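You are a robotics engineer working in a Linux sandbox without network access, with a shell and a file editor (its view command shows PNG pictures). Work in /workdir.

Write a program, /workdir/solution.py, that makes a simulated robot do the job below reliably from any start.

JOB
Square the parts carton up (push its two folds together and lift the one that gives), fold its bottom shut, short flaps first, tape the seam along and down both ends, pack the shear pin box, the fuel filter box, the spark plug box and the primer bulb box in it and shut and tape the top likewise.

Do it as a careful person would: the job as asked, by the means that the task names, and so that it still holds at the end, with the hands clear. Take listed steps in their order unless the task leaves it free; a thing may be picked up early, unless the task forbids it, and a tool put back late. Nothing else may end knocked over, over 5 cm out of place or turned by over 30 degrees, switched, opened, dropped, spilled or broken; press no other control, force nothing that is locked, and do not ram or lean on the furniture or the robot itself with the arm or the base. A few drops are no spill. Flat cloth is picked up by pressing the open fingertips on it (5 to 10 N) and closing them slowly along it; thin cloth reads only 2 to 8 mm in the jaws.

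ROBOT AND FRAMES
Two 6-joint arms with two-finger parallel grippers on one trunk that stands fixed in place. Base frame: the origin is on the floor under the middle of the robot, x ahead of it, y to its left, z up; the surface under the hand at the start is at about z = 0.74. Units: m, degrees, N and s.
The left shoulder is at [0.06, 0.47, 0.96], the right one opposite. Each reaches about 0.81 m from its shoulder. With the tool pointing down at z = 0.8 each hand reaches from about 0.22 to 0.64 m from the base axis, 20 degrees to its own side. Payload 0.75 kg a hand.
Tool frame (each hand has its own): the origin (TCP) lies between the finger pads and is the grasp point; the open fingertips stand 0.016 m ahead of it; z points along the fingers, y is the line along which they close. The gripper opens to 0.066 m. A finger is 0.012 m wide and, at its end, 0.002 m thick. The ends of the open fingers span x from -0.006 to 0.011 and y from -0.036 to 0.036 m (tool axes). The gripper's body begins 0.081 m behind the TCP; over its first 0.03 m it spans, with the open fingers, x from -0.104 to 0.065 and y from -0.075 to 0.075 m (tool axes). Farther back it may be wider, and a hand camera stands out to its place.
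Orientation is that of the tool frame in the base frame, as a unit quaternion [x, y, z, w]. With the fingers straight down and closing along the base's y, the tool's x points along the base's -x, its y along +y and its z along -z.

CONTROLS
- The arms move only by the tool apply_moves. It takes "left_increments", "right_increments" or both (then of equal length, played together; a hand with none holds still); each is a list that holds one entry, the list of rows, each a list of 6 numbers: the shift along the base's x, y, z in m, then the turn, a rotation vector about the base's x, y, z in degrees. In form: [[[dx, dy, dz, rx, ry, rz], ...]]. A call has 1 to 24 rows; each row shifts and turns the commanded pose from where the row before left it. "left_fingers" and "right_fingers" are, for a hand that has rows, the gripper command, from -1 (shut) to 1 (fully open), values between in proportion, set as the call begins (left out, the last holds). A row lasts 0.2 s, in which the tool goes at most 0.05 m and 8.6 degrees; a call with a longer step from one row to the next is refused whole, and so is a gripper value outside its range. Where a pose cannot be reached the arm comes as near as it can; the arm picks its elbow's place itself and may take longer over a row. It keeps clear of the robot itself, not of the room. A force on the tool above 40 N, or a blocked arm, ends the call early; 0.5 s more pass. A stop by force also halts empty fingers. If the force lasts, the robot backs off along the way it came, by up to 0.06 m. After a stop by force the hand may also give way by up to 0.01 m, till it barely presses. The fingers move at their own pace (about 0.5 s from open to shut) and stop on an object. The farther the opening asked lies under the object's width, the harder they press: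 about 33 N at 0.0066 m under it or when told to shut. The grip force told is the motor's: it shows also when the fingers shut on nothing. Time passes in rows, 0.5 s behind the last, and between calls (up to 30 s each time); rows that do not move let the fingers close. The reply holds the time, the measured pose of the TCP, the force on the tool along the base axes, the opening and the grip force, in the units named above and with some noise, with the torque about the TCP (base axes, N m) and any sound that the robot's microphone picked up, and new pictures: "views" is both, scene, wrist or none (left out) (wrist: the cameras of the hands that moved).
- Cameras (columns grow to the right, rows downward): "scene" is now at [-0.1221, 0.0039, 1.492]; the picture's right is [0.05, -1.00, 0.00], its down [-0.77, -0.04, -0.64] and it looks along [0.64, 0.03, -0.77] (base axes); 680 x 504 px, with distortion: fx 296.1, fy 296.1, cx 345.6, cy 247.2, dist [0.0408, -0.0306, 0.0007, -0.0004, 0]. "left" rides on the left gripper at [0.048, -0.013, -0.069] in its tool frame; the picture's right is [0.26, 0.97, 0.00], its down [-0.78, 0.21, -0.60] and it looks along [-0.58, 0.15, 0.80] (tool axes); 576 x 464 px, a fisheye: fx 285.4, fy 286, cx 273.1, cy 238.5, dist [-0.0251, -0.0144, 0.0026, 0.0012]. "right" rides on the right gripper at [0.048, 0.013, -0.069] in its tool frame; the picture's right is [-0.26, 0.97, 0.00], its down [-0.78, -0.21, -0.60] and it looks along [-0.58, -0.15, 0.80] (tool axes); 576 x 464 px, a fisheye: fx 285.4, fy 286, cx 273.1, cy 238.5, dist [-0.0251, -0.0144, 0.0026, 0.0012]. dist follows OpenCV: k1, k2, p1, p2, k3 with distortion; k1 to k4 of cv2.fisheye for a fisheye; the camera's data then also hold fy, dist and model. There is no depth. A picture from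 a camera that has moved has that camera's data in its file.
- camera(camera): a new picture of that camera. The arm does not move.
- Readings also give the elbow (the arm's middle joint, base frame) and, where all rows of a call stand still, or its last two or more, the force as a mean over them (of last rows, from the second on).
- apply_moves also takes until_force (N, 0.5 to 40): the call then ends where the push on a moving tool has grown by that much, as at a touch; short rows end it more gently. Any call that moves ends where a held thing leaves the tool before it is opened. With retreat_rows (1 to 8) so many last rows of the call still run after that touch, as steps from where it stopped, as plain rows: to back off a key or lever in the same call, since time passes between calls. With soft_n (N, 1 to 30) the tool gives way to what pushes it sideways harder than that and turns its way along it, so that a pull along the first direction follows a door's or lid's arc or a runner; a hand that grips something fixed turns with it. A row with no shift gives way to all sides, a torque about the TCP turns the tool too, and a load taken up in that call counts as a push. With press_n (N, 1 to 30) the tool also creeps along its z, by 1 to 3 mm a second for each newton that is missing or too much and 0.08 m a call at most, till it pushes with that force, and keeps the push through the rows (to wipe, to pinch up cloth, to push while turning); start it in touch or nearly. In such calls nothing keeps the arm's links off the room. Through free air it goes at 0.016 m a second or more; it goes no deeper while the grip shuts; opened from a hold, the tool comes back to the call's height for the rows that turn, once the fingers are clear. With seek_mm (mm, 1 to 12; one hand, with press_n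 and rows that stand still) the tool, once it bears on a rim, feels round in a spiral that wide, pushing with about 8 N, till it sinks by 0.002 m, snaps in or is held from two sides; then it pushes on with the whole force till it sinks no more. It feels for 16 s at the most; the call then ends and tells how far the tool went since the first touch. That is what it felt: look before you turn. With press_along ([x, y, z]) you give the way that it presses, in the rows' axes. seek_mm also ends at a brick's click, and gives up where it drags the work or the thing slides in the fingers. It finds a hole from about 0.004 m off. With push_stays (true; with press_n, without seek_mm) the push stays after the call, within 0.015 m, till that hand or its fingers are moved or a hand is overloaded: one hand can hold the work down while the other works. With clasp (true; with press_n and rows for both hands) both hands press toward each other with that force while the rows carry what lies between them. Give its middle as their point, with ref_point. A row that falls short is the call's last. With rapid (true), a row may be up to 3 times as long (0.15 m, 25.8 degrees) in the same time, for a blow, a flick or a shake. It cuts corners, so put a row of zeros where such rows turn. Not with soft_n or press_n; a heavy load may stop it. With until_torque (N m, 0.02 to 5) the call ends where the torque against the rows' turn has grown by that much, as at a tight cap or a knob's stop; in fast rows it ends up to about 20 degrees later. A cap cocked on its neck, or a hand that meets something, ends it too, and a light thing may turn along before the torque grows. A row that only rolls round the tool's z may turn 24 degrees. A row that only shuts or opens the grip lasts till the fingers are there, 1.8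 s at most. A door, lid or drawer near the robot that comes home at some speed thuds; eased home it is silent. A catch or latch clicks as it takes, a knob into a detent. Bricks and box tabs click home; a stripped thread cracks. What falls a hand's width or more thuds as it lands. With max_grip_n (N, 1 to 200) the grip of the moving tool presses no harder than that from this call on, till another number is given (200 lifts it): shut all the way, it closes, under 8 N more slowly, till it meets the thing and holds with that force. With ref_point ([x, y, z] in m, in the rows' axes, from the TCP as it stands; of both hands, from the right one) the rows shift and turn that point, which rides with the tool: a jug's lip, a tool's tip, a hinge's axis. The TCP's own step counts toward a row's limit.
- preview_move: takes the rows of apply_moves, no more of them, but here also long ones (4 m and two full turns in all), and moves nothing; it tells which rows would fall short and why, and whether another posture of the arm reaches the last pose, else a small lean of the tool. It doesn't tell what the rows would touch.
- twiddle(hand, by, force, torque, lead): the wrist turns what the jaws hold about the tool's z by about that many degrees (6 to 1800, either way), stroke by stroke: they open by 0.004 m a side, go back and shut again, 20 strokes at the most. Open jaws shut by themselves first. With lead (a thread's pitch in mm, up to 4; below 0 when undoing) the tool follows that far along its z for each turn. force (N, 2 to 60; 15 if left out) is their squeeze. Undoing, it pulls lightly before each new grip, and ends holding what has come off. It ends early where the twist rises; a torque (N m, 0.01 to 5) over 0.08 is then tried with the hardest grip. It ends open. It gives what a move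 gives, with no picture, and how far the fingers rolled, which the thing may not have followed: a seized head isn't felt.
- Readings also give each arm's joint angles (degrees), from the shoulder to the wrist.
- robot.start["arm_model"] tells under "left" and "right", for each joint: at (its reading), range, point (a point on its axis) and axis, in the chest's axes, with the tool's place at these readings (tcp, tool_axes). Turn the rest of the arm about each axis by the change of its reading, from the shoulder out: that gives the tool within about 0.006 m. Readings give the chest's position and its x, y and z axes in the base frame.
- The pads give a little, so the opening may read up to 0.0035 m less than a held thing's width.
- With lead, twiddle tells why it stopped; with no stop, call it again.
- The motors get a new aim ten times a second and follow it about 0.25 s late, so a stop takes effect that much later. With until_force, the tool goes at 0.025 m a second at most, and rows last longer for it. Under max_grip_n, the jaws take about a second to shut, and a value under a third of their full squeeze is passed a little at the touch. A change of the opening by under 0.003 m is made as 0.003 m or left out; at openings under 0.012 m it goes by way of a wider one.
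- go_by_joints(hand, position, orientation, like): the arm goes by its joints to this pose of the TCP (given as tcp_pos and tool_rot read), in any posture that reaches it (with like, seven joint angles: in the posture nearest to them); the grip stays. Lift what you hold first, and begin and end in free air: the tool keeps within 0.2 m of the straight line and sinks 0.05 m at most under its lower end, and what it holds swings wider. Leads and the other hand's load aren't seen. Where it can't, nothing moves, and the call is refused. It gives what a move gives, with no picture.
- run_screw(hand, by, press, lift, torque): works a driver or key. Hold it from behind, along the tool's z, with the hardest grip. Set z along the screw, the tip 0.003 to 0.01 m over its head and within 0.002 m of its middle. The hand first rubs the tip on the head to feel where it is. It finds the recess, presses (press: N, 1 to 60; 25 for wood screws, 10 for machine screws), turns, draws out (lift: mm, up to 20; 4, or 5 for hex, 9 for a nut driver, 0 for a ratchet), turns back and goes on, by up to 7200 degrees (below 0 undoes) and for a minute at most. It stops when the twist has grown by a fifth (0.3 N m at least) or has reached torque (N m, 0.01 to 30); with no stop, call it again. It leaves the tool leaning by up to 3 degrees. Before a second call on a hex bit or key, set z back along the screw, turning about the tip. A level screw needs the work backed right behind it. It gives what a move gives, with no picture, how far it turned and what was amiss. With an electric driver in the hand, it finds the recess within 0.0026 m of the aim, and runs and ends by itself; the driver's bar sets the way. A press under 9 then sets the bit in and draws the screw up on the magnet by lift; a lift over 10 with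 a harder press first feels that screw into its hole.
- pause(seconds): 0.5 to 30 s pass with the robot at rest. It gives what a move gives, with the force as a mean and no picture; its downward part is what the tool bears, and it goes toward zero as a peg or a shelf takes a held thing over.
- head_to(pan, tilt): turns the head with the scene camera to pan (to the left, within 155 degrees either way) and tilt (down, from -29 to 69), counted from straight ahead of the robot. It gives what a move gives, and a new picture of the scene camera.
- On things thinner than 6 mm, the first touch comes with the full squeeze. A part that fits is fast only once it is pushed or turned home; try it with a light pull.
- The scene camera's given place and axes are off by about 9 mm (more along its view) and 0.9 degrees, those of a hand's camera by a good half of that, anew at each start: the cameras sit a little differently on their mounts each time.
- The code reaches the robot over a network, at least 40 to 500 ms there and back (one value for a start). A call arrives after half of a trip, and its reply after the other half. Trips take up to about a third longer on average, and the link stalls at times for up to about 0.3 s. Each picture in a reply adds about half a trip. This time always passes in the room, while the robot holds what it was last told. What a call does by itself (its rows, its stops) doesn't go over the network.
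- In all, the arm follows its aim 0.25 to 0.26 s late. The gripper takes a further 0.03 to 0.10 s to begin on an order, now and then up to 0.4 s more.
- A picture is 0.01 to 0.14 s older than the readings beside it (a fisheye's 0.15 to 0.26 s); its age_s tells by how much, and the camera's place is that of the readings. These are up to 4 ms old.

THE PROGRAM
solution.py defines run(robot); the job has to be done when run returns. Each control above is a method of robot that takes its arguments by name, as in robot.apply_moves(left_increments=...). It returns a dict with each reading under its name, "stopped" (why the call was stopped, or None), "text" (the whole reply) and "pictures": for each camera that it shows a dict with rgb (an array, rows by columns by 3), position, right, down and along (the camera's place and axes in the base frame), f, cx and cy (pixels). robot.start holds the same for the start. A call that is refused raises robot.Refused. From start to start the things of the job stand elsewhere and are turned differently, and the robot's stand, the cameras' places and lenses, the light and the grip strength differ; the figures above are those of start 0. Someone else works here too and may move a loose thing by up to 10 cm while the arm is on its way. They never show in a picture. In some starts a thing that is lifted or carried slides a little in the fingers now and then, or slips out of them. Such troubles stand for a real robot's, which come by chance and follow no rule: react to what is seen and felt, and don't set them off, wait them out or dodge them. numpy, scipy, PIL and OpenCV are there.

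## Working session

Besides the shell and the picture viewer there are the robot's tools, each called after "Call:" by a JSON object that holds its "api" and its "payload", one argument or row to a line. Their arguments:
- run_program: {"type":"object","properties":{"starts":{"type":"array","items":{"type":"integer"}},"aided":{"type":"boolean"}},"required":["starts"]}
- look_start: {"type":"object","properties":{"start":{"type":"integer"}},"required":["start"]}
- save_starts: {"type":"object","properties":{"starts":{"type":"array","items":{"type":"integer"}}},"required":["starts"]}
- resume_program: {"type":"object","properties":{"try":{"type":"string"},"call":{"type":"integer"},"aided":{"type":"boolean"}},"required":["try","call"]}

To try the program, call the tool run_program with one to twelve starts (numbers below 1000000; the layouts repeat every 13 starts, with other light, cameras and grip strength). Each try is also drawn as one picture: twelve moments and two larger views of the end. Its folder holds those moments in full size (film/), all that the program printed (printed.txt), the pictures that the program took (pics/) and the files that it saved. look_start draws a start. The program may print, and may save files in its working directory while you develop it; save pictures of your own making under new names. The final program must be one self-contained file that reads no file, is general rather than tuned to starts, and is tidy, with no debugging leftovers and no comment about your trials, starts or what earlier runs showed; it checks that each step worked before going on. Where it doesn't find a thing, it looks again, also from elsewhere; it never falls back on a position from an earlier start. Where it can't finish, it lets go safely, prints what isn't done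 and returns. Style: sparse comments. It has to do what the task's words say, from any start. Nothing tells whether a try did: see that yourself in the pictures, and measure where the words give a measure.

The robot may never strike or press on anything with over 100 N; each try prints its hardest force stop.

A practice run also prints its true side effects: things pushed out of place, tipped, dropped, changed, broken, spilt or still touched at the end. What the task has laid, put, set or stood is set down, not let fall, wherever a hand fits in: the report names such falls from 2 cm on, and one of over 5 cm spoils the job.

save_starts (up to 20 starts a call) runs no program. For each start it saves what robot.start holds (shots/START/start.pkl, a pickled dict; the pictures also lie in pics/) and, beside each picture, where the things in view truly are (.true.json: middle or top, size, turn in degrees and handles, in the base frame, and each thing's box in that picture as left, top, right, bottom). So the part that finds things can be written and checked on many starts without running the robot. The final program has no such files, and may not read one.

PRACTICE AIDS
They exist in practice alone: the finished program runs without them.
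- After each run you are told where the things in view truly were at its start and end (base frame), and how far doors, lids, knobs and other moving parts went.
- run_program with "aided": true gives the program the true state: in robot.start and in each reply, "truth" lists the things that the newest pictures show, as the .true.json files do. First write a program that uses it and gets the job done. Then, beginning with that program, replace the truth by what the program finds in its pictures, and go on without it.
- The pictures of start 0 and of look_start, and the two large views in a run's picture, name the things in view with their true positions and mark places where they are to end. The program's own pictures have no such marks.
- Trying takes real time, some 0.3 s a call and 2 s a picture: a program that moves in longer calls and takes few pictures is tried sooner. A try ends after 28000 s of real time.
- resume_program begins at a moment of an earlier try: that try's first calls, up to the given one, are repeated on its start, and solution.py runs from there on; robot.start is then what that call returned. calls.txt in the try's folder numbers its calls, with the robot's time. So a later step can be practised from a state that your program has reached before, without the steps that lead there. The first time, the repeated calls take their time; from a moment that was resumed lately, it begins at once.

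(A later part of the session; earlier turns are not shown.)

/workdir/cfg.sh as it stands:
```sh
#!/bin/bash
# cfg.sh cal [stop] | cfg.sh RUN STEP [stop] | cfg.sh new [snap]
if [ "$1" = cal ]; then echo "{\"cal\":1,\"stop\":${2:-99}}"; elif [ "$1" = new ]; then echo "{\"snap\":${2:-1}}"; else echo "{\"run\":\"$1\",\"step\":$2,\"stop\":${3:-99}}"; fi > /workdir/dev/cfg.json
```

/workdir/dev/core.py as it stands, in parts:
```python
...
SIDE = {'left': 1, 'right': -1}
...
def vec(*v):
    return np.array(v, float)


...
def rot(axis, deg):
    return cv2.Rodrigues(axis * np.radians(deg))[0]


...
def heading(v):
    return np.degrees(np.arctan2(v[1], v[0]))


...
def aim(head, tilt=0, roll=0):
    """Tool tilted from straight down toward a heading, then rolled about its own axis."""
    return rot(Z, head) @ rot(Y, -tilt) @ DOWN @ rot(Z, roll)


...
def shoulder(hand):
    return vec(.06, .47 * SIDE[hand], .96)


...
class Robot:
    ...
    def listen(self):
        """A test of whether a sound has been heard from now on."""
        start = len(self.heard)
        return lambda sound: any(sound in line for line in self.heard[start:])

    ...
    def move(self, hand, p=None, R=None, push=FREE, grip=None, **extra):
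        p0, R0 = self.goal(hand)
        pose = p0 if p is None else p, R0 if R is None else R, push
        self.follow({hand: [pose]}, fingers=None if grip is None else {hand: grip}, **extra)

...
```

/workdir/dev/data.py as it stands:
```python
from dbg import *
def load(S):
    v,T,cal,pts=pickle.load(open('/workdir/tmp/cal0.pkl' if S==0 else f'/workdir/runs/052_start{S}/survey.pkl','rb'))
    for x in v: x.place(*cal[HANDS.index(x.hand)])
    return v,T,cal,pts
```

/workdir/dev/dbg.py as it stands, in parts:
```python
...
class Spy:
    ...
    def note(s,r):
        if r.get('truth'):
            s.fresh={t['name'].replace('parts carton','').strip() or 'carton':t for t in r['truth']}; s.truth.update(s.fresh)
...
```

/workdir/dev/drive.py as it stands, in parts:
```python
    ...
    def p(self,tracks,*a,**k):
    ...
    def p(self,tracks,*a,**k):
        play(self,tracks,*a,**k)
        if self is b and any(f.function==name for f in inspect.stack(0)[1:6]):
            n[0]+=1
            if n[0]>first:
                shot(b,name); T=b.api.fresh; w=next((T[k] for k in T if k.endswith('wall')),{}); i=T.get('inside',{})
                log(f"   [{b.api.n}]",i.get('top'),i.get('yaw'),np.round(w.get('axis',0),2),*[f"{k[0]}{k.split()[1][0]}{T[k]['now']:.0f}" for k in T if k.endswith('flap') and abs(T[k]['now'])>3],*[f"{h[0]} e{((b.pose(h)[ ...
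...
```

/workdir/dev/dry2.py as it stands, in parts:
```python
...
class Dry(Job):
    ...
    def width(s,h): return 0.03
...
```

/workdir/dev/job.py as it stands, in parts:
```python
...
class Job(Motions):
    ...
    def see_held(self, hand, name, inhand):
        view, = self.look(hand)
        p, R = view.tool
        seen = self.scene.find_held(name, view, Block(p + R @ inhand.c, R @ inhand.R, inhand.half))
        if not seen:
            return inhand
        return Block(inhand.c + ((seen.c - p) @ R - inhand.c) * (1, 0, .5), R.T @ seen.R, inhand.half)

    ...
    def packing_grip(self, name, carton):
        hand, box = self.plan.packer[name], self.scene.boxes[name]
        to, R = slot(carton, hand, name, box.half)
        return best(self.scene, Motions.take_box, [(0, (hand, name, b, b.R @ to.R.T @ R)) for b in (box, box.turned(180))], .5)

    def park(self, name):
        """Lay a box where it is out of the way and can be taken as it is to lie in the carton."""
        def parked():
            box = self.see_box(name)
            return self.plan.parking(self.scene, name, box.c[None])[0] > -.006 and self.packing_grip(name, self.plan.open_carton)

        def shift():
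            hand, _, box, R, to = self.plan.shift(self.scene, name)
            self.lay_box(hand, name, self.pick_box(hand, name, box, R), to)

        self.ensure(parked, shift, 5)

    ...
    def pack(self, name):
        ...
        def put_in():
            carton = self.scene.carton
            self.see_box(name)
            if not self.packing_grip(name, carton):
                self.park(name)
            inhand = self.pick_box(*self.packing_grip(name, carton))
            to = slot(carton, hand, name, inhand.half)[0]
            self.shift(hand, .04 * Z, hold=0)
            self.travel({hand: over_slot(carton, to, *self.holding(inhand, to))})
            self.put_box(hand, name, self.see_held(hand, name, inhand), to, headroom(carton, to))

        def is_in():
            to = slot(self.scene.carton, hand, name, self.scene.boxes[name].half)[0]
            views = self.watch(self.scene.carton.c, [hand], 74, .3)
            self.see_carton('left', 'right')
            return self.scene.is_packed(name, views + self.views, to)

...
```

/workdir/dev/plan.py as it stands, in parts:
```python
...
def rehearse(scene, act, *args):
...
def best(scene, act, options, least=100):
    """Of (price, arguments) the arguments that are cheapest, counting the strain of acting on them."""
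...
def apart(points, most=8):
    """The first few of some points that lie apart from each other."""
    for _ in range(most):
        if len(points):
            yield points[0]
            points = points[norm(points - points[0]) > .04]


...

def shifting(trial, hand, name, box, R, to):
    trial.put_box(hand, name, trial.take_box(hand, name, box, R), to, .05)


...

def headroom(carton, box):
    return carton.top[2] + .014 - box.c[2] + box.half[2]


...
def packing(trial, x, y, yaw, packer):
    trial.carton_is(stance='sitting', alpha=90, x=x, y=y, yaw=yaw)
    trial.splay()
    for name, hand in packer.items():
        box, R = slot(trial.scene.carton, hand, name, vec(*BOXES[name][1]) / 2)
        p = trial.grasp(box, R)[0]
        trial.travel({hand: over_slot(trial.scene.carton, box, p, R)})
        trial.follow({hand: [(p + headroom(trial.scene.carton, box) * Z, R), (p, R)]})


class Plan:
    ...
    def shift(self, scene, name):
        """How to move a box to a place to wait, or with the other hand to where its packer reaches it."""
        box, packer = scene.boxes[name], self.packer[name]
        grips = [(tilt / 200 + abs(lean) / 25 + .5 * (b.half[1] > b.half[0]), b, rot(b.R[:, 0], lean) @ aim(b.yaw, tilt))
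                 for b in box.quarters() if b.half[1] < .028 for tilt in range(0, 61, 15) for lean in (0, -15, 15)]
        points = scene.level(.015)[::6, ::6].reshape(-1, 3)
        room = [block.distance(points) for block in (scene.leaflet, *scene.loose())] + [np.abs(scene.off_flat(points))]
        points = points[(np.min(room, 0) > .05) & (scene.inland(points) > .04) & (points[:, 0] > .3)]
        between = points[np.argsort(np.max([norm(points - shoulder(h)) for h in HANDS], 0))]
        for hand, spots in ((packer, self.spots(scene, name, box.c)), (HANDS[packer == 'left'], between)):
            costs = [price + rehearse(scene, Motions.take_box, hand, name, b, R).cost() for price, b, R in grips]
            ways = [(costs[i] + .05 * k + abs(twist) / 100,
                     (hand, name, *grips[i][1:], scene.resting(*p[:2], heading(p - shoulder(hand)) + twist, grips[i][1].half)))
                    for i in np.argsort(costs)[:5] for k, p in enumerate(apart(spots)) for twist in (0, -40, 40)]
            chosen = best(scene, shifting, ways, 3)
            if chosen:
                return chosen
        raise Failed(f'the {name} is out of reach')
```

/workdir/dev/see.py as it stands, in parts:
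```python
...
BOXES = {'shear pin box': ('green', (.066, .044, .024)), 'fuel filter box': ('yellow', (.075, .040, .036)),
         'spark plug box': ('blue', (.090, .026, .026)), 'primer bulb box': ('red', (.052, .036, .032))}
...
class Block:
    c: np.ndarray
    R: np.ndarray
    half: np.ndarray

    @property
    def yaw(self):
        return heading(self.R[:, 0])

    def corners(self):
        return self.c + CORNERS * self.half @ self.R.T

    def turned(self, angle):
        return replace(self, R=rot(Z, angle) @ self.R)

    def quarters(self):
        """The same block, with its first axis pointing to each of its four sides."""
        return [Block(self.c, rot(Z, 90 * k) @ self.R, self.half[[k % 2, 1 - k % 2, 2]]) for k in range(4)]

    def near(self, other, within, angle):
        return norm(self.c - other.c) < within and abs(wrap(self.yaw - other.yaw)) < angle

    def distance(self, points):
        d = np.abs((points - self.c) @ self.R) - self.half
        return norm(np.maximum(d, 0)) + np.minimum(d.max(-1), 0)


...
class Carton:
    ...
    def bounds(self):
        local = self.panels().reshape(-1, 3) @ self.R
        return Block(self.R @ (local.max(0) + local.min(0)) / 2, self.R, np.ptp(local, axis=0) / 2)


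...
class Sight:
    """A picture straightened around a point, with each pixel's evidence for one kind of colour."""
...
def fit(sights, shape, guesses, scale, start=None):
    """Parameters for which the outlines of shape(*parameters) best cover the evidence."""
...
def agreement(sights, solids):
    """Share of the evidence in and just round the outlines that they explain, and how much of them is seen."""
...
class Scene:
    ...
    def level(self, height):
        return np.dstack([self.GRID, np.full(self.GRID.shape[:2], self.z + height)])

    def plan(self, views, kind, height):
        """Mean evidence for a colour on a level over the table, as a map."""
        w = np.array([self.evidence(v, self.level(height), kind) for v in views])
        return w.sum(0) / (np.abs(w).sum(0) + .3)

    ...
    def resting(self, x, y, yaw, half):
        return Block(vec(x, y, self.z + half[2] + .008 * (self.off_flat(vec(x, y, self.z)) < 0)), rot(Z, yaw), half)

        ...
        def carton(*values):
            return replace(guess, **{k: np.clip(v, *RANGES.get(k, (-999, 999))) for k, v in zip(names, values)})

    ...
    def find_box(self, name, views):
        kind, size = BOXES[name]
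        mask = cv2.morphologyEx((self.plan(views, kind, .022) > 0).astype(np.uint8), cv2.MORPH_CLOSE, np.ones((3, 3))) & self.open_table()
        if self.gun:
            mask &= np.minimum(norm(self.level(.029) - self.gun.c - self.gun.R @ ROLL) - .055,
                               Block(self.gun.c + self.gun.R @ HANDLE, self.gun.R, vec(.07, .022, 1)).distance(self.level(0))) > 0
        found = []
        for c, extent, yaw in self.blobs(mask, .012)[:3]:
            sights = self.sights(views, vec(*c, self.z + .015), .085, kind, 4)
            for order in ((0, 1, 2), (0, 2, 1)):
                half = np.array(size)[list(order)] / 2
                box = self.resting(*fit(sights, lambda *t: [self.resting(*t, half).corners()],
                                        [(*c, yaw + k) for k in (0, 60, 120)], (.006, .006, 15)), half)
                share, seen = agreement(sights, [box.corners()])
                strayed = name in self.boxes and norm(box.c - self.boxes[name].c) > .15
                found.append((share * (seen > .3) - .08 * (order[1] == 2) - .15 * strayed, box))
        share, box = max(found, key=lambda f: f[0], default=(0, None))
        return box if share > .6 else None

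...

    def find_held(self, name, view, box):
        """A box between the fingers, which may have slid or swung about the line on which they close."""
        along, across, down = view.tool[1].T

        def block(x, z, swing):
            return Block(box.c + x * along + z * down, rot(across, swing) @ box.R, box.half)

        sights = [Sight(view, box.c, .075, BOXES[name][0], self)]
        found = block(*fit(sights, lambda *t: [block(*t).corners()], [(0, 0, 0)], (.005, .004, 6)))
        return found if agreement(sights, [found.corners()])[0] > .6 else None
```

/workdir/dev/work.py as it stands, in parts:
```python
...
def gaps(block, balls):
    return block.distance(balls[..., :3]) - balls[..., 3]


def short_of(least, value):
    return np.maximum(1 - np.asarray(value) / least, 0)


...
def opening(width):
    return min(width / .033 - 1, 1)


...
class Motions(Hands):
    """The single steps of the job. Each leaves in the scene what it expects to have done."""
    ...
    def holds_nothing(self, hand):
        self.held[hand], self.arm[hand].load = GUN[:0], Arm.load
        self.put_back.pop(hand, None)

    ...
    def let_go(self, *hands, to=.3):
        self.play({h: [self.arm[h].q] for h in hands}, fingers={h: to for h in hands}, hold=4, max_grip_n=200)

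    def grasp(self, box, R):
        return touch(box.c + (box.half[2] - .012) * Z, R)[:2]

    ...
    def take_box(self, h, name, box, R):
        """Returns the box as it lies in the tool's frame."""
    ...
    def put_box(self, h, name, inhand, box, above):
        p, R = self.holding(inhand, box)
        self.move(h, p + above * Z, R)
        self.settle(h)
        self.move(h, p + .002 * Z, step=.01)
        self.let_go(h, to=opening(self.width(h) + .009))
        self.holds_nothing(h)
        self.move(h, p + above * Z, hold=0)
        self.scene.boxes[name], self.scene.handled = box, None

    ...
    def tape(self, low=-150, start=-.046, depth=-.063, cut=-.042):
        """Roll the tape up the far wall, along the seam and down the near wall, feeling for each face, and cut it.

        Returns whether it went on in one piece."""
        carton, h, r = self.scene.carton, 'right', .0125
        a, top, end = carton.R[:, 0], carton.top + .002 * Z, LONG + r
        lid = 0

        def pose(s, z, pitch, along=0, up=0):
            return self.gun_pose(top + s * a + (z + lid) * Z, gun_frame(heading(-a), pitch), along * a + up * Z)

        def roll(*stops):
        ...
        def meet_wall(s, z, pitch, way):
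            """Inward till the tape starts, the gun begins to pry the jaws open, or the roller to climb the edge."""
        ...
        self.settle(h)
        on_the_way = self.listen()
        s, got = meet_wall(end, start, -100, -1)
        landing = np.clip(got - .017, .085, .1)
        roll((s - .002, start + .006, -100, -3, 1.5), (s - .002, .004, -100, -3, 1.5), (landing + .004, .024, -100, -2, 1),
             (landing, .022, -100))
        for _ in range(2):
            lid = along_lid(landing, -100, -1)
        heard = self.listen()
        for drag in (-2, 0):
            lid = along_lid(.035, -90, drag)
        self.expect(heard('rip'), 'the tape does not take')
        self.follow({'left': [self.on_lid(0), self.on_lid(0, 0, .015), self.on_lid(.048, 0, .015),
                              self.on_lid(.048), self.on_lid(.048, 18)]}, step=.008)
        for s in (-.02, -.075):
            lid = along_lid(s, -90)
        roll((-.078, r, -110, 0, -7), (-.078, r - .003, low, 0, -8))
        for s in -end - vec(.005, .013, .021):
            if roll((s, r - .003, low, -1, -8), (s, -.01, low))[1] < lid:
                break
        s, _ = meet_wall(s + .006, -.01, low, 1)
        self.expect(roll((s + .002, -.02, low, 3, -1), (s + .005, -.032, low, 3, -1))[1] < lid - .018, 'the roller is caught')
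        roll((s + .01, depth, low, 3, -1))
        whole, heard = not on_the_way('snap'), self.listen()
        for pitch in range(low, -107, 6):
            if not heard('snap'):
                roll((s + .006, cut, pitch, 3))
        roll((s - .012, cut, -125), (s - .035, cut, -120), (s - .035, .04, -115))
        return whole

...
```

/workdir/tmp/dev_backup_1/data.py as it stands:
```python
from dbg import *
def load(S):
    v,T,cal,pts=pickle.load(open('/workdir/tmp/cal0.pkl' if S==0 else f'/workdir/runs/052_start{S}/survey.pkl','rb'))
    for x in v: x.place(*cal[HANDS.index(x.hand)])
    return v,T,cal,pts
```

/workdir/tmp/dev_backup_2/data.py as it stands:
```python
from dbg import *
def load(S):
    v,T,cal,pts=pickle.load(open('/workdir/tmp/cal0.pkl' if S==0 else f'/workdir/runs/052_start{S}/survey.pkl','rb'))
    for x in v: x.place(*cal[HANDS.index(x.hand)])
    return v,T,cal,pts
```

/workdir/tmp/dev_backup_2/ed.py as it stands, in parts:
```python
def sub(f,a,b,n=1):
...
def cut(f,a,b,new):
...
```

```bash
cd /workdir; for d in runs/0[4-8]*; do if [ -f $d/out.txt ]; then grep -H -A1 "left the tool" $d/out.txt | grep -v "fold_short\|not yet" | cut -c1-150; fi; done | head -40; grep -h "held " runs/08*/out.txt | grep -v "left the" | head -20; cat runs/087_start8/printed.txt | tail -5 | cut -c1-300; ls runs/087_start8 | head -80 | tr '\n' ' '
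```

```text
runs/065_start1/out.txt:  !! call 58 stopped in row 3 (right hand): the held thing left the tool; the commanded pose is now the measured one
--
runs/065_start1/out.txt:  !! call 270 stopped in row 4 (right hand): the held thing left the tool; the commanded pose is now the measured one
runs/065_start1/out.txt-  !! call 277 heard: thud
runs/065_start9/out.txt:  !! call 239 stopped in row 4 (left hand): the held thing left the tool; the commanded pose is now the measured one
runs/065_start9/out.txt-  !! call 247 heard: thud
runs/068_start1/out.txt:  !! call 249 stopped in row 4 (right hand): the held thing left the tool; the commanded pose is now the measured one
runs/068_start1/out.txt-   [256] fit sta (390,4,-89.1) a90 s68 l-2 r2 d(-2,2,0.4) q0.98 | a88 s87/89 l0/-5
runs/070_start0/out.txt:  !! call 267 stopped in row 4 (right hand): the held thing left the tool; the commanded pose is now the measured one
runs/070_start0/out.txt-   [268] t490.3 to -0.45 [160.1, 160.5] [18.4, 17.2] [1.7, 2.7]
runs/071_start1/out.txt:  !! call 253 stopped in row 5 (left hand): the held thing left the tool; the commanded pose is now the measured one
runs/071_start1/out.txt-   [265] fit sta (389,15,-89.1) a90 s61 l-2 r2 d(-2,13,0.4) q0.97 | a87 s97/93 l0/-5
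runs/083_start0/out.txt:  !! call 252 stopped in row 4 (left hand): the held thing left the tool; the commanded pose is now the measured one
runs/083_start0/out.txt-   [260] fit sta (389,-1,-90.3) a90 s81 l5 r1 d(0,-2,0.8) q0.96 | a88 s96/94 l0/-0
runs/087_start0/out.txt:  !! call 556 stopped in row 4 (left hand): the held thing left the tool; the commanded pose is now the measured one
runs/087_start4/out.txt:  !! call 118 stopped in row 3 (left hand): the held thing left the tool; the commanded pose is now the measured one
runs/087_start4/out.txt-      [118] take_box:218<pick_box:82 |l q37,34,85,0,61,91 e-2,0,-1 F-4,3,-1 w11.0 
runs/087_start4/out.txt-ck5 185
--
runs/087_start4/out.txt:  !! call 286 stopped in row 4 (left hand): the held thing left the tool; the commanded pose is now the measured one
--
runs/087_start4/out.txt:  !! call 597 stopped in row 4 (left hand): the held thing left the tool; the commanded pose is now the measured one
runs/087_start8/out.txt:  !! call 257 stopped in row 4 (right hand): the held thing left the tool; the commanded pose is now the measured one
--
runs/087_start8/out.txt:  !! call 411 stopped in row 6 (right hand): the held thing left the tool; the commanded pose is now the measured one
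runs/087_start8/out.txt-      [411] put_in:282<persist:34 |r q15,-3,121,17,47,-26 e45,-353,-14 F-2,-1,-1 w17.0 
--
runs/087_start8/out.txt-   [458] held shear (array([-3.,  0., -3.]), 22)
--
runs/087_start8/out.txt:  !! call 557 stopped in row 3 (right hand): the held thing left the tool; the commanded pose is now the measured one
runs/087_start8/out.txt-      [557] take_box:218<pick_box:82 |r q17,48,57,8,76,-6 e-1,0,5 F2,1,-1 w15.2 
--
runs/087_start8/out.txt-   [594] held prime (array([-1.,  0., -0.]), 9)
   [147] held prime (array([3., 0., 3.]), 32)
   [142] held prime (array([-4.,  0.,  1.]), 0)
   [139] held prime (array([3., 0., 5.]), 32)
   [405] held shear (array([ 5.,  0., -1.]), -1)
   [145] held prime (array([-5.,  0.,  1.]), 3)
   [443] held fuel  (array([-3.,  0.,  2.]), -2)
   [476] held spark (array([-3.,  0.,  3.]), -2)
   [513] held prime (array([-2.,  0., -1.]), 23)
   [526] held prime (array([-3.,  0., -1.]), 24)
   [561] held prime (array([-1.,  0., -1.]), 25)
   [574] held prime unseen
   [552] held prime (array([-0.,  0., -1.]), 24)
   [146] held prime (array([-5.,  0.,  1.]), 2)
   [458] held shear (array([-3.,  0., -3.]), 22)
   [594] held prime (array([-1.,  0., -0.]), 9)
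calls.txt ck.txt ck01.pkl ck02.pkl ck03.pkl ck04.pkl ck05.pkl ck06.pkl ck07.pkl ck08.pkl ck09.pkl ck10.pkl ck11.pkl ck12.pkl ck13.pkl ck14.pkl ck15.pkl ck16.pkl ck17.pkl ck18.pkl ck19.pkl ck20.pkl ck21.pkl film film.png fit0175.pkl fit0186.pkl fit0191.pkl fit0214.pkl fit0232.pkl fit0247.pkl fit0266.pkl fit0279.pkl fit0295.pkl fit0356.pkl fit0378.pkl fit0391.pkl fit0427.pkl fit0471.pkl fit0506.pkl fit0541.pkl fit0574.pkl fit0608.pkl fit0628.pkl fit0653.pkl fit0674.pkl fit0700.pkl fit0720.pkl fit0748.pkl fit0774.pkl fit0794.pkl held114.pkl held146.pkl held458.pkl held492.pkl held528.pkl held594.pkl held63.pkl held88.pkl in427.pkl in427.png in471.pkl in471.png in506.pkl in506.png in541.pkl in541.png in574.pkl in574.png in608.pkl in608.png looks.pkl out.txt pics printed.txt s0258_let_go_scene.png s0412_put_in_scene.png s0558_take_box_scene.png s0631_fold_short_scene.png s0633_fold_short_scene.png 
```

```bash
cd /workdir; grep -n "\[11[0-9]\]" runs/087_start4/trace.txt; grep -n "\[40[0-9]\]\|\[41[0-2]\]\|\[55[0-9]\]" runs/087_start8/trace.txt; for s in 0 1 4 8; do grep -c "take_box:218" runs/087_start$s/trace.txt; done; grep -h " in " runs/087_start[01]/out.txt | cut -c1-100
```

```text
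57:[111] take_box:209<pick_box:82 |l q37,38,86,0,56,91 e0,-1,3 F4,-3,0 w46.0 
58:[112] settle:352<take_box:210 |l q37,38,86,0,56,91 e1,1,0 F0,1,0 w46.0 
59:[113] settle:352<take_box:210 |l q37,38,86,0,56,91 e-1,-1,0 F-1,0,-2 w46.0 
60:[114] settle:352<take_box:210 |l q37,38,86,0,57,91 e0,2,0 F-1,2,-2 w46.0 
61:[115] take_box:211<pick_box:82 |l q37,41,86,0,53,91 e1,0,0 F-1,1,0 w46.0 
62:[116] settle:352<take_box:212 |l q37,41,86,0,53,91 e0,-1,1 F1,0,0 w46.0 
63:[117] take_box:213<pick_box:82 |l q37,41,86,0,53,91 e-1,-1,0 F2,-3,-1 w25.3 
64:[118] take_box:218<pick_box:82 |l q37,34,85,0,61,91 e-2,0,-1 F-4,3,-1 w11.0  || [0.382, -0.04, 0.813] -84.0 
270:[401] take_box:209<pick_box:82 |r q-4,3,150,26,20,-31 e-1,1,-1 F4,1,1 w66.0 
271:[402] settle:352<take_box:210 |r q-4,3,150,26,20,-30 e0,0,-1 F6,-1,-2 w66.0 
272:[403] take_box:211<pick_box:82 |r q-4,9,151,38,14,-43 e0,2,-1 F3,0,-3 w66.0 
273:[404] settle:352<take_box:212 |r q-4,9,151,36,14,-42 e0,0,1 F0,1,-1 w66.0 
274:[405] settle:352<take_box:212 |r q-4,9,151,36,14,-41 e-1,0,-2 F2,-1,-2 w66.0 
275:[406] settle:352<take_box:212 |r q-4,9,151,37,14,-43 e1,0,1 F1,0,-2 w66.0 
276:[407] take_box:213<pick_box:82 |r q-4,9,151,37,14,-43 e1,-1,2 F0,0,0 w44.4 
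277:[408] take_box:218<pick_box:82 |r q-4,-6,149,15,29,-19 e-1,-3,1 F0,-1,-8 w44.3 
278:[409] put_in:281<persist:34 |r q-4,-14,146,12,40,-15 e-3,-3,-2 F-1,0,-7 w44.3 
279:[410] put_in:282<persist:34 |l q29,-20,112,0,78,0 e-1,-2,-1 F5,-4,2 w65.5 
280:[411] put_in:282<persist:34 |r q15,-3,121,17,47,-26 e45,-353,-14 F-2,-1,-1 w17.0  || [0.378, -0.002, 0.748] 1.0 bt-49 ft-50
366:[550] take_box:209<pick_box:82 |r q17,51,58,8,72,-6 e0,0,2 F-6,-2,0 w55.5 
367:[551] settle:352<take_box:210 |r q17,51,59,8,71,-6 e-1,0,-1 F-9,-2,-1 w55.5 
368:[552] settle:352<take_box:210 |r q17,51,58,8,72,-6 e0,0,1 F-10,-3,-1 w55.5 
369:[553] take_box:211<pick_box:82 |r q17,54,58,8,69,-7 e1,0,2 F3,0,-1 w55.5 
370:[554] settle:352<take_box:212 |r q17,53,59,8,69,-7 e0,0,1 F1,0,-1 w55.5 
371:[555] settle:352<take_box:212 |r q17,53,59,8,68,-7 e0,0,0 F0,-1,0 w55.5 
372:[556] take_box:213<pick_box:82 |r q17,53,59,8,68,-7 e0,0,-1 F14,4,2 w36.1 
373:[557] take_box:218<pick_box:82 |r q17,48,57,8,76,-6 e-1,0,5 F2,1,-1 w15.2  || [0.377, -0.007, 0.748] 2.0 ft-50 bt-49
8
9
9
10
   [419] in shear True [-1. -2.] 7 0 9
   [454] in fuel  True [-6.  5.] 8 0 13
   [488] in spark True [-6.  6.] 41 1 13
   [523] in prime True [ 1. -5.] 6 0 9
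  !! call 556 stopped in row 4 (left hand): the held thing left the tool; the commanded pose is now 
   [421] in shear True [3. 0.] 8 0 11
   [455] in fuel  True [2. 1.] 17 -1 31
   [490] in spark True [-29.   3.] 30 -2 83
  !! call 518 stopped in row 13 (right hand): the force on the tool passed its limit at 40 N 
   [543] in prime False [ 233. -227.] 0 -69 0
   > [543] not yet: stopped in row 13 (right hand): the force on the tool passed its limit at 40 N (
  !! call 566 stopped in row 4 (right hand): the force on the tool passed its limit at 40 N 
   [590] in prime True [12. 17.] 47 -2 34
```

```bash
cd /workdir/dev && cat > /tmp/e1.py <<'EOF'
from ed import *
# tape: one piece as far as the near wall
sub('work.py',"""        s, _ = meet_wall(s + .006, -.01, low, 1)
""","""        s, _ = meet_wall(s + .006, -.01, low, 1)
        whole = not on_the_way('snap')
""")
sub('work.py',"        whole, heard = not on_the_way('snap'), self.listen()\n","        heard = self.listen()\n")
sub('work.py',"Returns whether it went on in one piece.","Returns whether it went from wall to wall in one piece.")
# held box
cut('see.py',"    def find_held(",None,'''    def find_held(self, name, view, box):
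        """A box between the fingers, which may have slid along them."""
        def block(x, z):
            return replace(box, c=box.c + view.tool[1] @ vec(x, 0, z))

        sights = [Sight(view, box.c, .075, BOXES[name][0], self)]
        found = block(*fit(sights, lambda *t: [block(*t).corners()], [(0, 0)], (.005, .004)))
        return found if agreement(sights, [found.corners()])[0] > .6 else None
''')
sub('job.py',"        return Block(inhand.c + ((seen.c - p) @ R - inhand.c) * (1, 0, .5), R.T @ seen.R, inhand.half)",
"        return replace(inhand, c=inhand.c + ((seen.c - p) @ R - inhand.c) * (1, 0, .5))")
# boxes on a side or an end
sub('see.py',"            for order in ((0, 1, 2), (0, 2, 1)):","            for order, doubt in (((0, 1, 2), 0), ((0, 2, 1), .08), ((1, 2, 0), .12)):")
sub('see.py',"- .08 * (order[1] == 2) -","- doubt -")
sub('see.py',"""    def corners(self):""","""    @property
    def upright(self):
        return self.half[2] > self.half[:2].min() + .005

    def corners(self):""")
sub('see.py',"""    def quarters(self):""","""    def tipped(self, angle):
        \"\"\"Rolled about its first axis, and still on the level that it stood on.\"\"\"
        R = self.R @ rot(X, angle)
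        return Block(self.c + (np.abs(R[2]) @ self.half - self.half[2]) * Z, R, self.half)

    def quarters(self):""")
sub('work.py',"(box.half[2] - .012) * Z","(box.half[2] - .014) * Z")
sub('work.py',"""        self.let_go(h, to=opening(self.width(h) + .009))
        self.holds_nothing(h)
        self.move(h, p + above * Z, hold=0)""","""        self.let_go(h, to=opening(self.width(h) + .014))
        self.holds_nothing(h)
        self.move(h, p + above * box.R[:, 2], hold=0)""")
cut('plan.py',"def shifting(","def headroom(",'''def taking(trial, *grip):
    inhand = trial.take_box(*grip)
    if trial.scene.carton.alpha:
        trial.note('carton', short_of(.03, gaps(trial.scene.carton.bounds(), np.concatenate(trial.passed)).min() + .02))
    return inhand


def shifting(trial, hand, name, box, R, to):
    trial.put_box(hand, name, taking(trial, hand, name, box, R), to, .05)


# where each box is let go, clear of the short flaps' sweep: along the seam, across it, and the height of its bottom
SLOTS = {'shear pin box': (-.033, .029, .008), 'fuel filter box': (.024, .024, .008),
         'spark plug box': (.014, .019, .044), 'primer bulb box': (-.03, -.037, .014)}


def slot(carton, packer, name, half):
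    """The box as it lies in the carton, and the tool's orientation for setting it there."""
    along, across, bottom = SLOTS[name]
    a, m, _ = carton.R.T
    aside, away = -SIDE[packer['primer bulb box']] * across * m, -SIDE[packer[name]] * m
    box = Block(vec(carton.x, carton.y, carton.table + bottom + half[2]) + along * a + aside, rot(Z, heading(away)), half)
    lean = -np.sign(along) * np.clip((abs(along) - .016) / .0014, 0, 9)
    return box, rot(m, lean) @ aim(heading(away), 10 * (aside @ away > 0 and bottom < .02))


''')
sub('plan.py',"slot(trial.scene.carton, hand, name,","slot(trial.scene.carton, packer, name,")
cut('plan.py',"        grips = [(tilt / 200","        points = scene.level(.015)[::6",'''        grips = [(tilt / 200 + abs(lean) / 25 + (.5 + 9 * box.upright) * (b.half[1] > b.half[0]), b,
                  rot(b.R[:, 0], lean) @ aim(b.yaw, tilt))
                 for b in box.quarters() if b.half[1] < .028 for tilt in range(0, 61, 15) for lean in (0, -15, 15)]
''')
sub('plan.py',"rehearse(scene, Motions.take_box, hand, name, b, R)","rehearse(scene, taking, hand, name, b, R)")
cut('plan.py',"            ways = [(costs[i]","            chosen = best(scene, shifting",'''            ways = [(costs[i] + .05 * k + abs(twist) / 100, (hand, name, *grips[i][1:], to.tipped(tip)))
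                    for i in np.argsort(costs)[:5] for k, p in enumerate(apart(spots)) for twist in (0, -40, 40)
                    for to in [scene.resting(*p[:2], heading(p - shoulder(hand)) + twist, grips[i][1].half)]
                    for tip in ((-50, 50) if box.upright else (0,))]
''')
sub('plan.py','''"""How to move a box to a place to wait, or with the other hand to where its packer reaches it."""''',
'''"""How to move a box to a place to wait, or with the other hand to where its packer reaches it; it ends lying flat."""''')
cut('job.py',"        to, R = slot(carton, hand, name, box.half)","    def park(",'''        to, R = slot(carton, self.plan.packer, name, box.half)
        grips = [(0, (hand, name, b, b.R @ to.R.T @ R)) for b in (box, box.turned(180)) if not box.upright]
        return best(self.scene, taking, grips, .5)

''')
sub('job.py',"slot(carton, hand, name, inhand.half)","slot(carton, self.plan.packer, name, inhand.half)")
sub('job.py',"slot(self.scene.carton, hand, name,","slot(self.scene.carton, self.plan.packer, name,")
EOF
PYTHONPATH=. python3 /tmp/e1.py && cat dry2.py && cat t32.py && cat dbg.py
```

```text
"""offline pass through the job with perfect perception"""
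import sys,traceback
from data import *
import job
from job import *
job.print=lambda *a: builtins.print('   >',*a)
NOISE=0; rng=np.random.default_rng(0)
class Dry(Job):
    def __init__(s,scene):
        s.scene=scene; s.arm={h:Arm(h) for h in HANDS}; s.held={h:GUN[:0] for h in HANDS}; s.heard=[]; s.put_back={}; s.worst=(0,''); s.n=0
        for h in HANDS: s.arm[h].q=HOME
    def play(s,tracks,*a,**k):
        import inspect
        if inspect.stack()[1].function=='travel':
            c=s.crowding(tracks)
            if c>s.worst[0]: s.worst=(round(c,1),inspect.stack()[2].function)
        for h,t in tracks.items(): s.arm[h].q=np.array(t[-1][:6]); assert margin(s.arm[h].q)>0,(h,s.arm[h].q)
        s.n+=1
    def anchor(s,h,q): s.arm[h].q=q
    def pose(s,h): return s.goal(h)
    def joints(s,h): return s.arm[h].q
    def width(s,h): return 0.03
    def settle(s,*a,**k): pass
    def expect(s,ok,why):
        if not ok and not any(w in why for w in('missed','jams','not take')): raise Failed(why)
    views=[]
    def look(s,*h): return list(h)
    def box_below(s,h,name): return s.scene.boxes[name]
    def gun_is_there(s): return True
    def see_box(s,name,views=None):
        if views is None: assert s.watch(s.scene.boxes[name].c,s.facing(s.scene.boxes[name].c))
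        return s.scene.boxes[name]
    def see_gun(s,views=None): assert s.watch(s.scene.gun.c,['right']); return s.scene.gun
    def see_carton(s,*free,hands=HANDS):
        assert len(s.watch(s.scene.carton.c,hands))==len(hands); c=s.scene.carton; k=NOISE*(len(hands)==2)
        s.scene.carton=replace(c,x=c.x+k*.005*rng.normal(),y=c.y+k*.005*rng.normal(),yaw=c.yaw+k*2.5*rng.normal(),alpha=c.alpha+k*3*rng.normal()*('alpha' in free))
        return s.scene.carton
    def see_held(s,h,name,inhand): return inhand
    def call(s,*a,**k): pass
    def withdraw(s,*h): raise
    def is_taped(s): return True
    def put_box(s,h,name,inhand,box,above):
        if above<.09: builtins.print('     ',h,name,'to',box.c[:2].round(2),round(box.yaw))
        super().put_box(h,name,inhand,box,above)
    def slide(s,*a): builtins.print('      slide',a[0],np.round(a[1:],2)); super().slide(*a)
    def drag_gun(s,to,R): builtins.print('      drag',round(np.degrees(np.arccos(-R[2,2]))),round(heading(R[:,1]))-90,to.c[:2].round(2),round(to.yaw)); super().drag_gun(to,R)
Scene.is_packed=lambda *a:True
from copy import deepcopy
from collections import Counter
for S in map(int,sys.argv[1:]):
  sc0=pickle.load(open(f'../tmp/scene{S}.pkl','rb')); t=time.time(); builtins.print('layout',S); f=f'../tmp/plan{S}.pkl'; fails=Counter(); pr=builtins.print
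  for it in range(1+int(os.environ.get('MC',0))):
    sc=deepcopy(sc0); b=Dry(sc); NOISE=it>0; what='plan'
    if it: builtins.print=lambda *a:0
    try:
        if os.path.exists(f) and (it or not os.environ.get('NEW')): b.plan=pickle.load(open(f,'rb'))
        else:
            b.plan=P=Plan(sc); pickle.dump(b.plan,open(f,'wb')); g=lambda p:f'({p[0]:.3f},{p[1]:.3f},{p[2]:.0f})'
            builtins.print('   flat',g(P.flat),'fold',g(P.fold),'seal',g(P.seal),'pack',g(P.pack),''.join(h[0] for h in P.packer.values()),'rest',((P.rest.c-sc.gun.c)[:2]*100).round().astype(int),round(P.rest.yaw),{k:round(float(v),1) for k,v in P.strain.items() if v>.3})
        b.gun_place=sc.gun; steps=b.steps()[1:]
        if it: sc.boxes=dict(parked); steps=steps[4:]
        for what,act,*args in steps:
            if 'gun ready' in what: parked=dict(sc.boxes)
            b.worst=(0,''); act(*args)
            if b.worst[0]>4.5: fails['crowd '+what+' '+b.worst[1]]+=1
    except Exception as e:
        fails['FAILED '+what+' | '+str(e).split('[')[0]+' | '+' < '.join(f'{t.name}:{t.lineno}' for t in traceback.extract_tb(e.__traceback__)[::-1][:5])]+=1
        if not it: break
  builtins.print=pr
  for k,v in fails.items(): pr('  ',v,k)
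  pr(f'   {time.time()-t:.0f}s')
from drive import *
from PIL import Image
fs=sys.argv[1:]
for k,f in enumerate(fs):
    got,name,inhand,sc=pickle.load(open('../runs/'+f,'rb')); v=got[0]; p,R=v.tool
    box=Block(p+R@inhand.c,R@inhand.R,inhand.half); seen=sc.find_held(name,v,box)
    im=cv2.resize(v.rgb,None,fx=2,fy=2)
    for b,col in ((box,(0,255,0)),(seen,(0,0,255))):
        if b is None: continue
        u=(v.project(b.corners())*2+.5).astype(int)
        for i in range(8):
            for j in range(i):
                if bin(i^j).count('1')==1: cv2.line(im,tuple(u[i]),tuple(u[j]),col,1)
    c=(v.project(box.c)*2).astype(int); Image.fromarray(im[max(c[1]-220,0):c[1]+220,max(c[0]-220,0):c[0]+220]).save(f'../tmp/h{k}.png')
import builtins,pickle,json,os,time
from core import *
import core
np.set_printoptions(precision=4, suppress=True, linewidth=170)
def log(*a):
    with open('out.txt','a') as f: builtins.print(*a,file=f)
STRICT=[1]
class Spy:
    def __init__(s,robot):
        s.robot=robot; s.Refused=robot.Refused; s.start=robot.start; s.n=0; s.truth={}; s.fresh={}; s.note(robot.start)
    def note(s,r):
        if r.get('truth'):
            s.fresh={t['name'].replace('parts carton','').strip() or 'carton':t for t in r['truth']}; s.truth.update(s.fresh)
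    def __getattr__(s,name):
        def f(**k):
            r=getattr(s.robot,name)(**k); s.n+=1; s.note(r)
            ex=[l for l in r['text'].split('\n') if not l.startswith(('t:','left_','right_','chest','head','left joints','right joints','pictures','stops so far'))]
            ex=[l for l in ex if not l.startswith('heard: rip') or 'snap' in l]
            if name!='camera' and (r['stopped'] or ex): log(f'  !! call {s.n}',(' | '.join(ex) or r['stopped']).replace('out of reach, approached as far as the arm can','OOR').replace('(the readings are from after the stop); the commanded pose is now the measured one','')[:150])
            if r['stopped'] and STRICT and 'until_force' not in k: raise SystemExit('stopped')
            return r
        return f
def show(b,tag='',hands=HANDS):
    o=f"[{b.api.n}] {tag} t={b.reply['t']}"
    for h in hands:
        p,R=b.pose(h); c,Rc=b.goal(h)
        o+=f"\n   {h[0]} p={p.round(3)} e={((p-c)*1e3).round(1)} er={turn_of(R@Rc.T).round(1)} F={np.round(b.reply[h+'_force']).astype(int)} w={b.width(h)} q={b.joints(h).round().astype(int)}"
    log(o)
def snap(b,tag='',cams=('scene',)):
    from PIL import Image
    T={}
    for c in cams:
        r=b.api.camera(camera=c); T.update(b.api.fresh)
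        Image.fromarray(r['pictures'][c]['rgb']).save(f's{b.api.n:04d}_{tag}_{c}.png')
    short=lambda n:''.join(w[0] for w in n.split())
    log(f'   [{b.api.n}] {tag}',' '.join(f"{short(n)}={t['now']:.0f}" for n,t in sorted(T.items()) if 'now' in t and round(t['now'])!=0),*[f"| {n} {t.get('centre',t.get('top'))} y{t.get('yaw')} t{t.get('tilt','')}" for n,t in T.items() if n in SHOWN])
    return T
def checkpoint(b,name,state=None):
    b.call('pause',seconds=.5)
    pickle.dump((b.arm,b.api.n,b.api.truth,state),open(f'ck_{name}.pkl','wb')); log(f'CHECKPOINT {name} call {b.api.n}')
def restore(robot,run,name):
    import glob
    b=Robot(Spy(robot)); b.arm,b.api.n,b.api.truth,state=pickle.load(open(glob.glob(f'/workdir/runs/{run}*/ck_{name}.pkl')[0],'rb'))
    return b,state
def jgo(b,h,p,R,**k):
    q=inverse(h,p,R); assert margin(q)>0,(h,p,q); b.swing({h:q},**k)
def brief(b,tag,hands=HANDS):
    log(f"[{b.api.n}] {tag} "+' | '.join(f"{h[0]} {(b.pose(h)[0]*1e3).round().astype(int)} e{((b.pose(h)[0]-b.goal(h)[0])*1e3).round().astype(int)} F{np.round(b.reply[h+'_force']).astype(int)} w{b.width(h)*1e3:.0f}" for h in hands))
SHOWN=['inside']
def gunpose(T,r,hd,phi):
    d=rot(Z,hd)[:,0]; u=cosd(phi)*d+sind(phi)*Z; w=np.cross(Z,d); G=np.column_stack([u,np.cross(w,u),w])
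    return r+G@T[0],G@T[1]
OFF=vec(.0055,-.005,.0045); TABLE=.7445
def ctruth(b,tag='c',cams=('scene',)):
    """centre, long axis a, tube axis n (toward bottom), alpha; from the newest truth"""
    T=snap(b,tag,cams); g=lambda n,k='centre': np.array(T[n][k])
    n=np.array(next(T[w+' wall']['axis'] for w in('left','back','right') if w+' wall' in T)); n=unit(n)
    al=next((T[w+' wall']['now'] if w!='back' else 180-T[w+' wall']['now']) for w in('left','back','right') if w+' wall' in T)
    P={}
    for w,off in(('left',.044),('right',.044),('back',.048),('front',.048)):
        for e,s in(('bottom',1),('top',-1)):
            if f'{w} {e} flap' in T: P[w]=g(f'{w} {e} flap','pivot')-s*off*n
        if w+' wall' in T: P[w]=g(w+' wall')
    if 'left' in P and 'right' in P: c=(P['left']+P['right'])/2; a=unit(P['right']-P['left'])
    else:
        c=(P['front']+P['back'])/2; a=unit(P['right']-c) if 'right' in P else unit(c-P['left'])
    log('      carton',(c*1e3).round().astype(int),'a',a.round(2),'n',n.round(2),'al',al)
    return c+OFF,a,n,al
```

```bash
cd /workdir/dev && (NEW=1 python3 dry2.py 0 3 > /tmp/a.txt 2>&1 & NEW=1 python3 dry2.py 6 9 > /tmp/b.txt 2>&1; wait); grep -v "^      " /tmp/a.txt /tmp/b.txt | cut -c1-200; cd ..; ./cfg.sh new 0; cat dev/cfg.json
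```

```text
/tmp/a.txt:layout 0
/tmp/a.txt:   flat (0.435,-0.030,-90) fold (0.390,0.000,-90) seal (0.395,-0.050,-22) pack (0.385,0.000,0) rrll rest [ 0 -2] -34 {'table': 1.3}
/tmp/a.txt:   29s
/tmp/a.txt:layout 3
/tmp/a.txt:   flat (0.450,-0.030,-90) fold (0.390,0.020,-90) seal (0.410,-0.010,-22) pack (0.385,0.020,0) llll rest [-10  -6] -10 {'table': 1.9}
/tmp/a.txt:   > not yet: it does not come out right
/tmp/a.txt:   > not yet: it does not come out right
/tmp/a.txt:   > not yet: it does not come out right
/tmp/a.txt:   > not yet: it does not come out right
/tmp/a.txt:   86s
/tmp/b.txt:layout 6
/tmp/b.txt:   flat (0.450,-0.010,-90) fold (0.405,0.020,-90) seal (0.410,0.010,-22) pack (0.400,0.060,0) llll rest [-12  -4] -8 {'leaflet': 0.5, 'edge': 1.1, 'table': 1.9, 'limits': 0.9, 'wrist': 0.6,
/tmp/b.txt:   > not yet: it does not come out right
/tmp/b.txt:   > not yet: it does not come out right
/tmp/b.txt:   > not yet: it does not come out right
/tmp/b.txt:   108s
/tmp/b.txt:layout 9
/tmp/b.txt:   flat (0.435,-0.010,-90) fold (0.390,0.000,-90) seal (0.365,-0.010,-22) pack (0.385,0.000,0) rrll rest [0 0] -33 {'leaflet': 1.0, 'table': 1.6}
/tmp/b.txt:   83s
{"snap":0}
```

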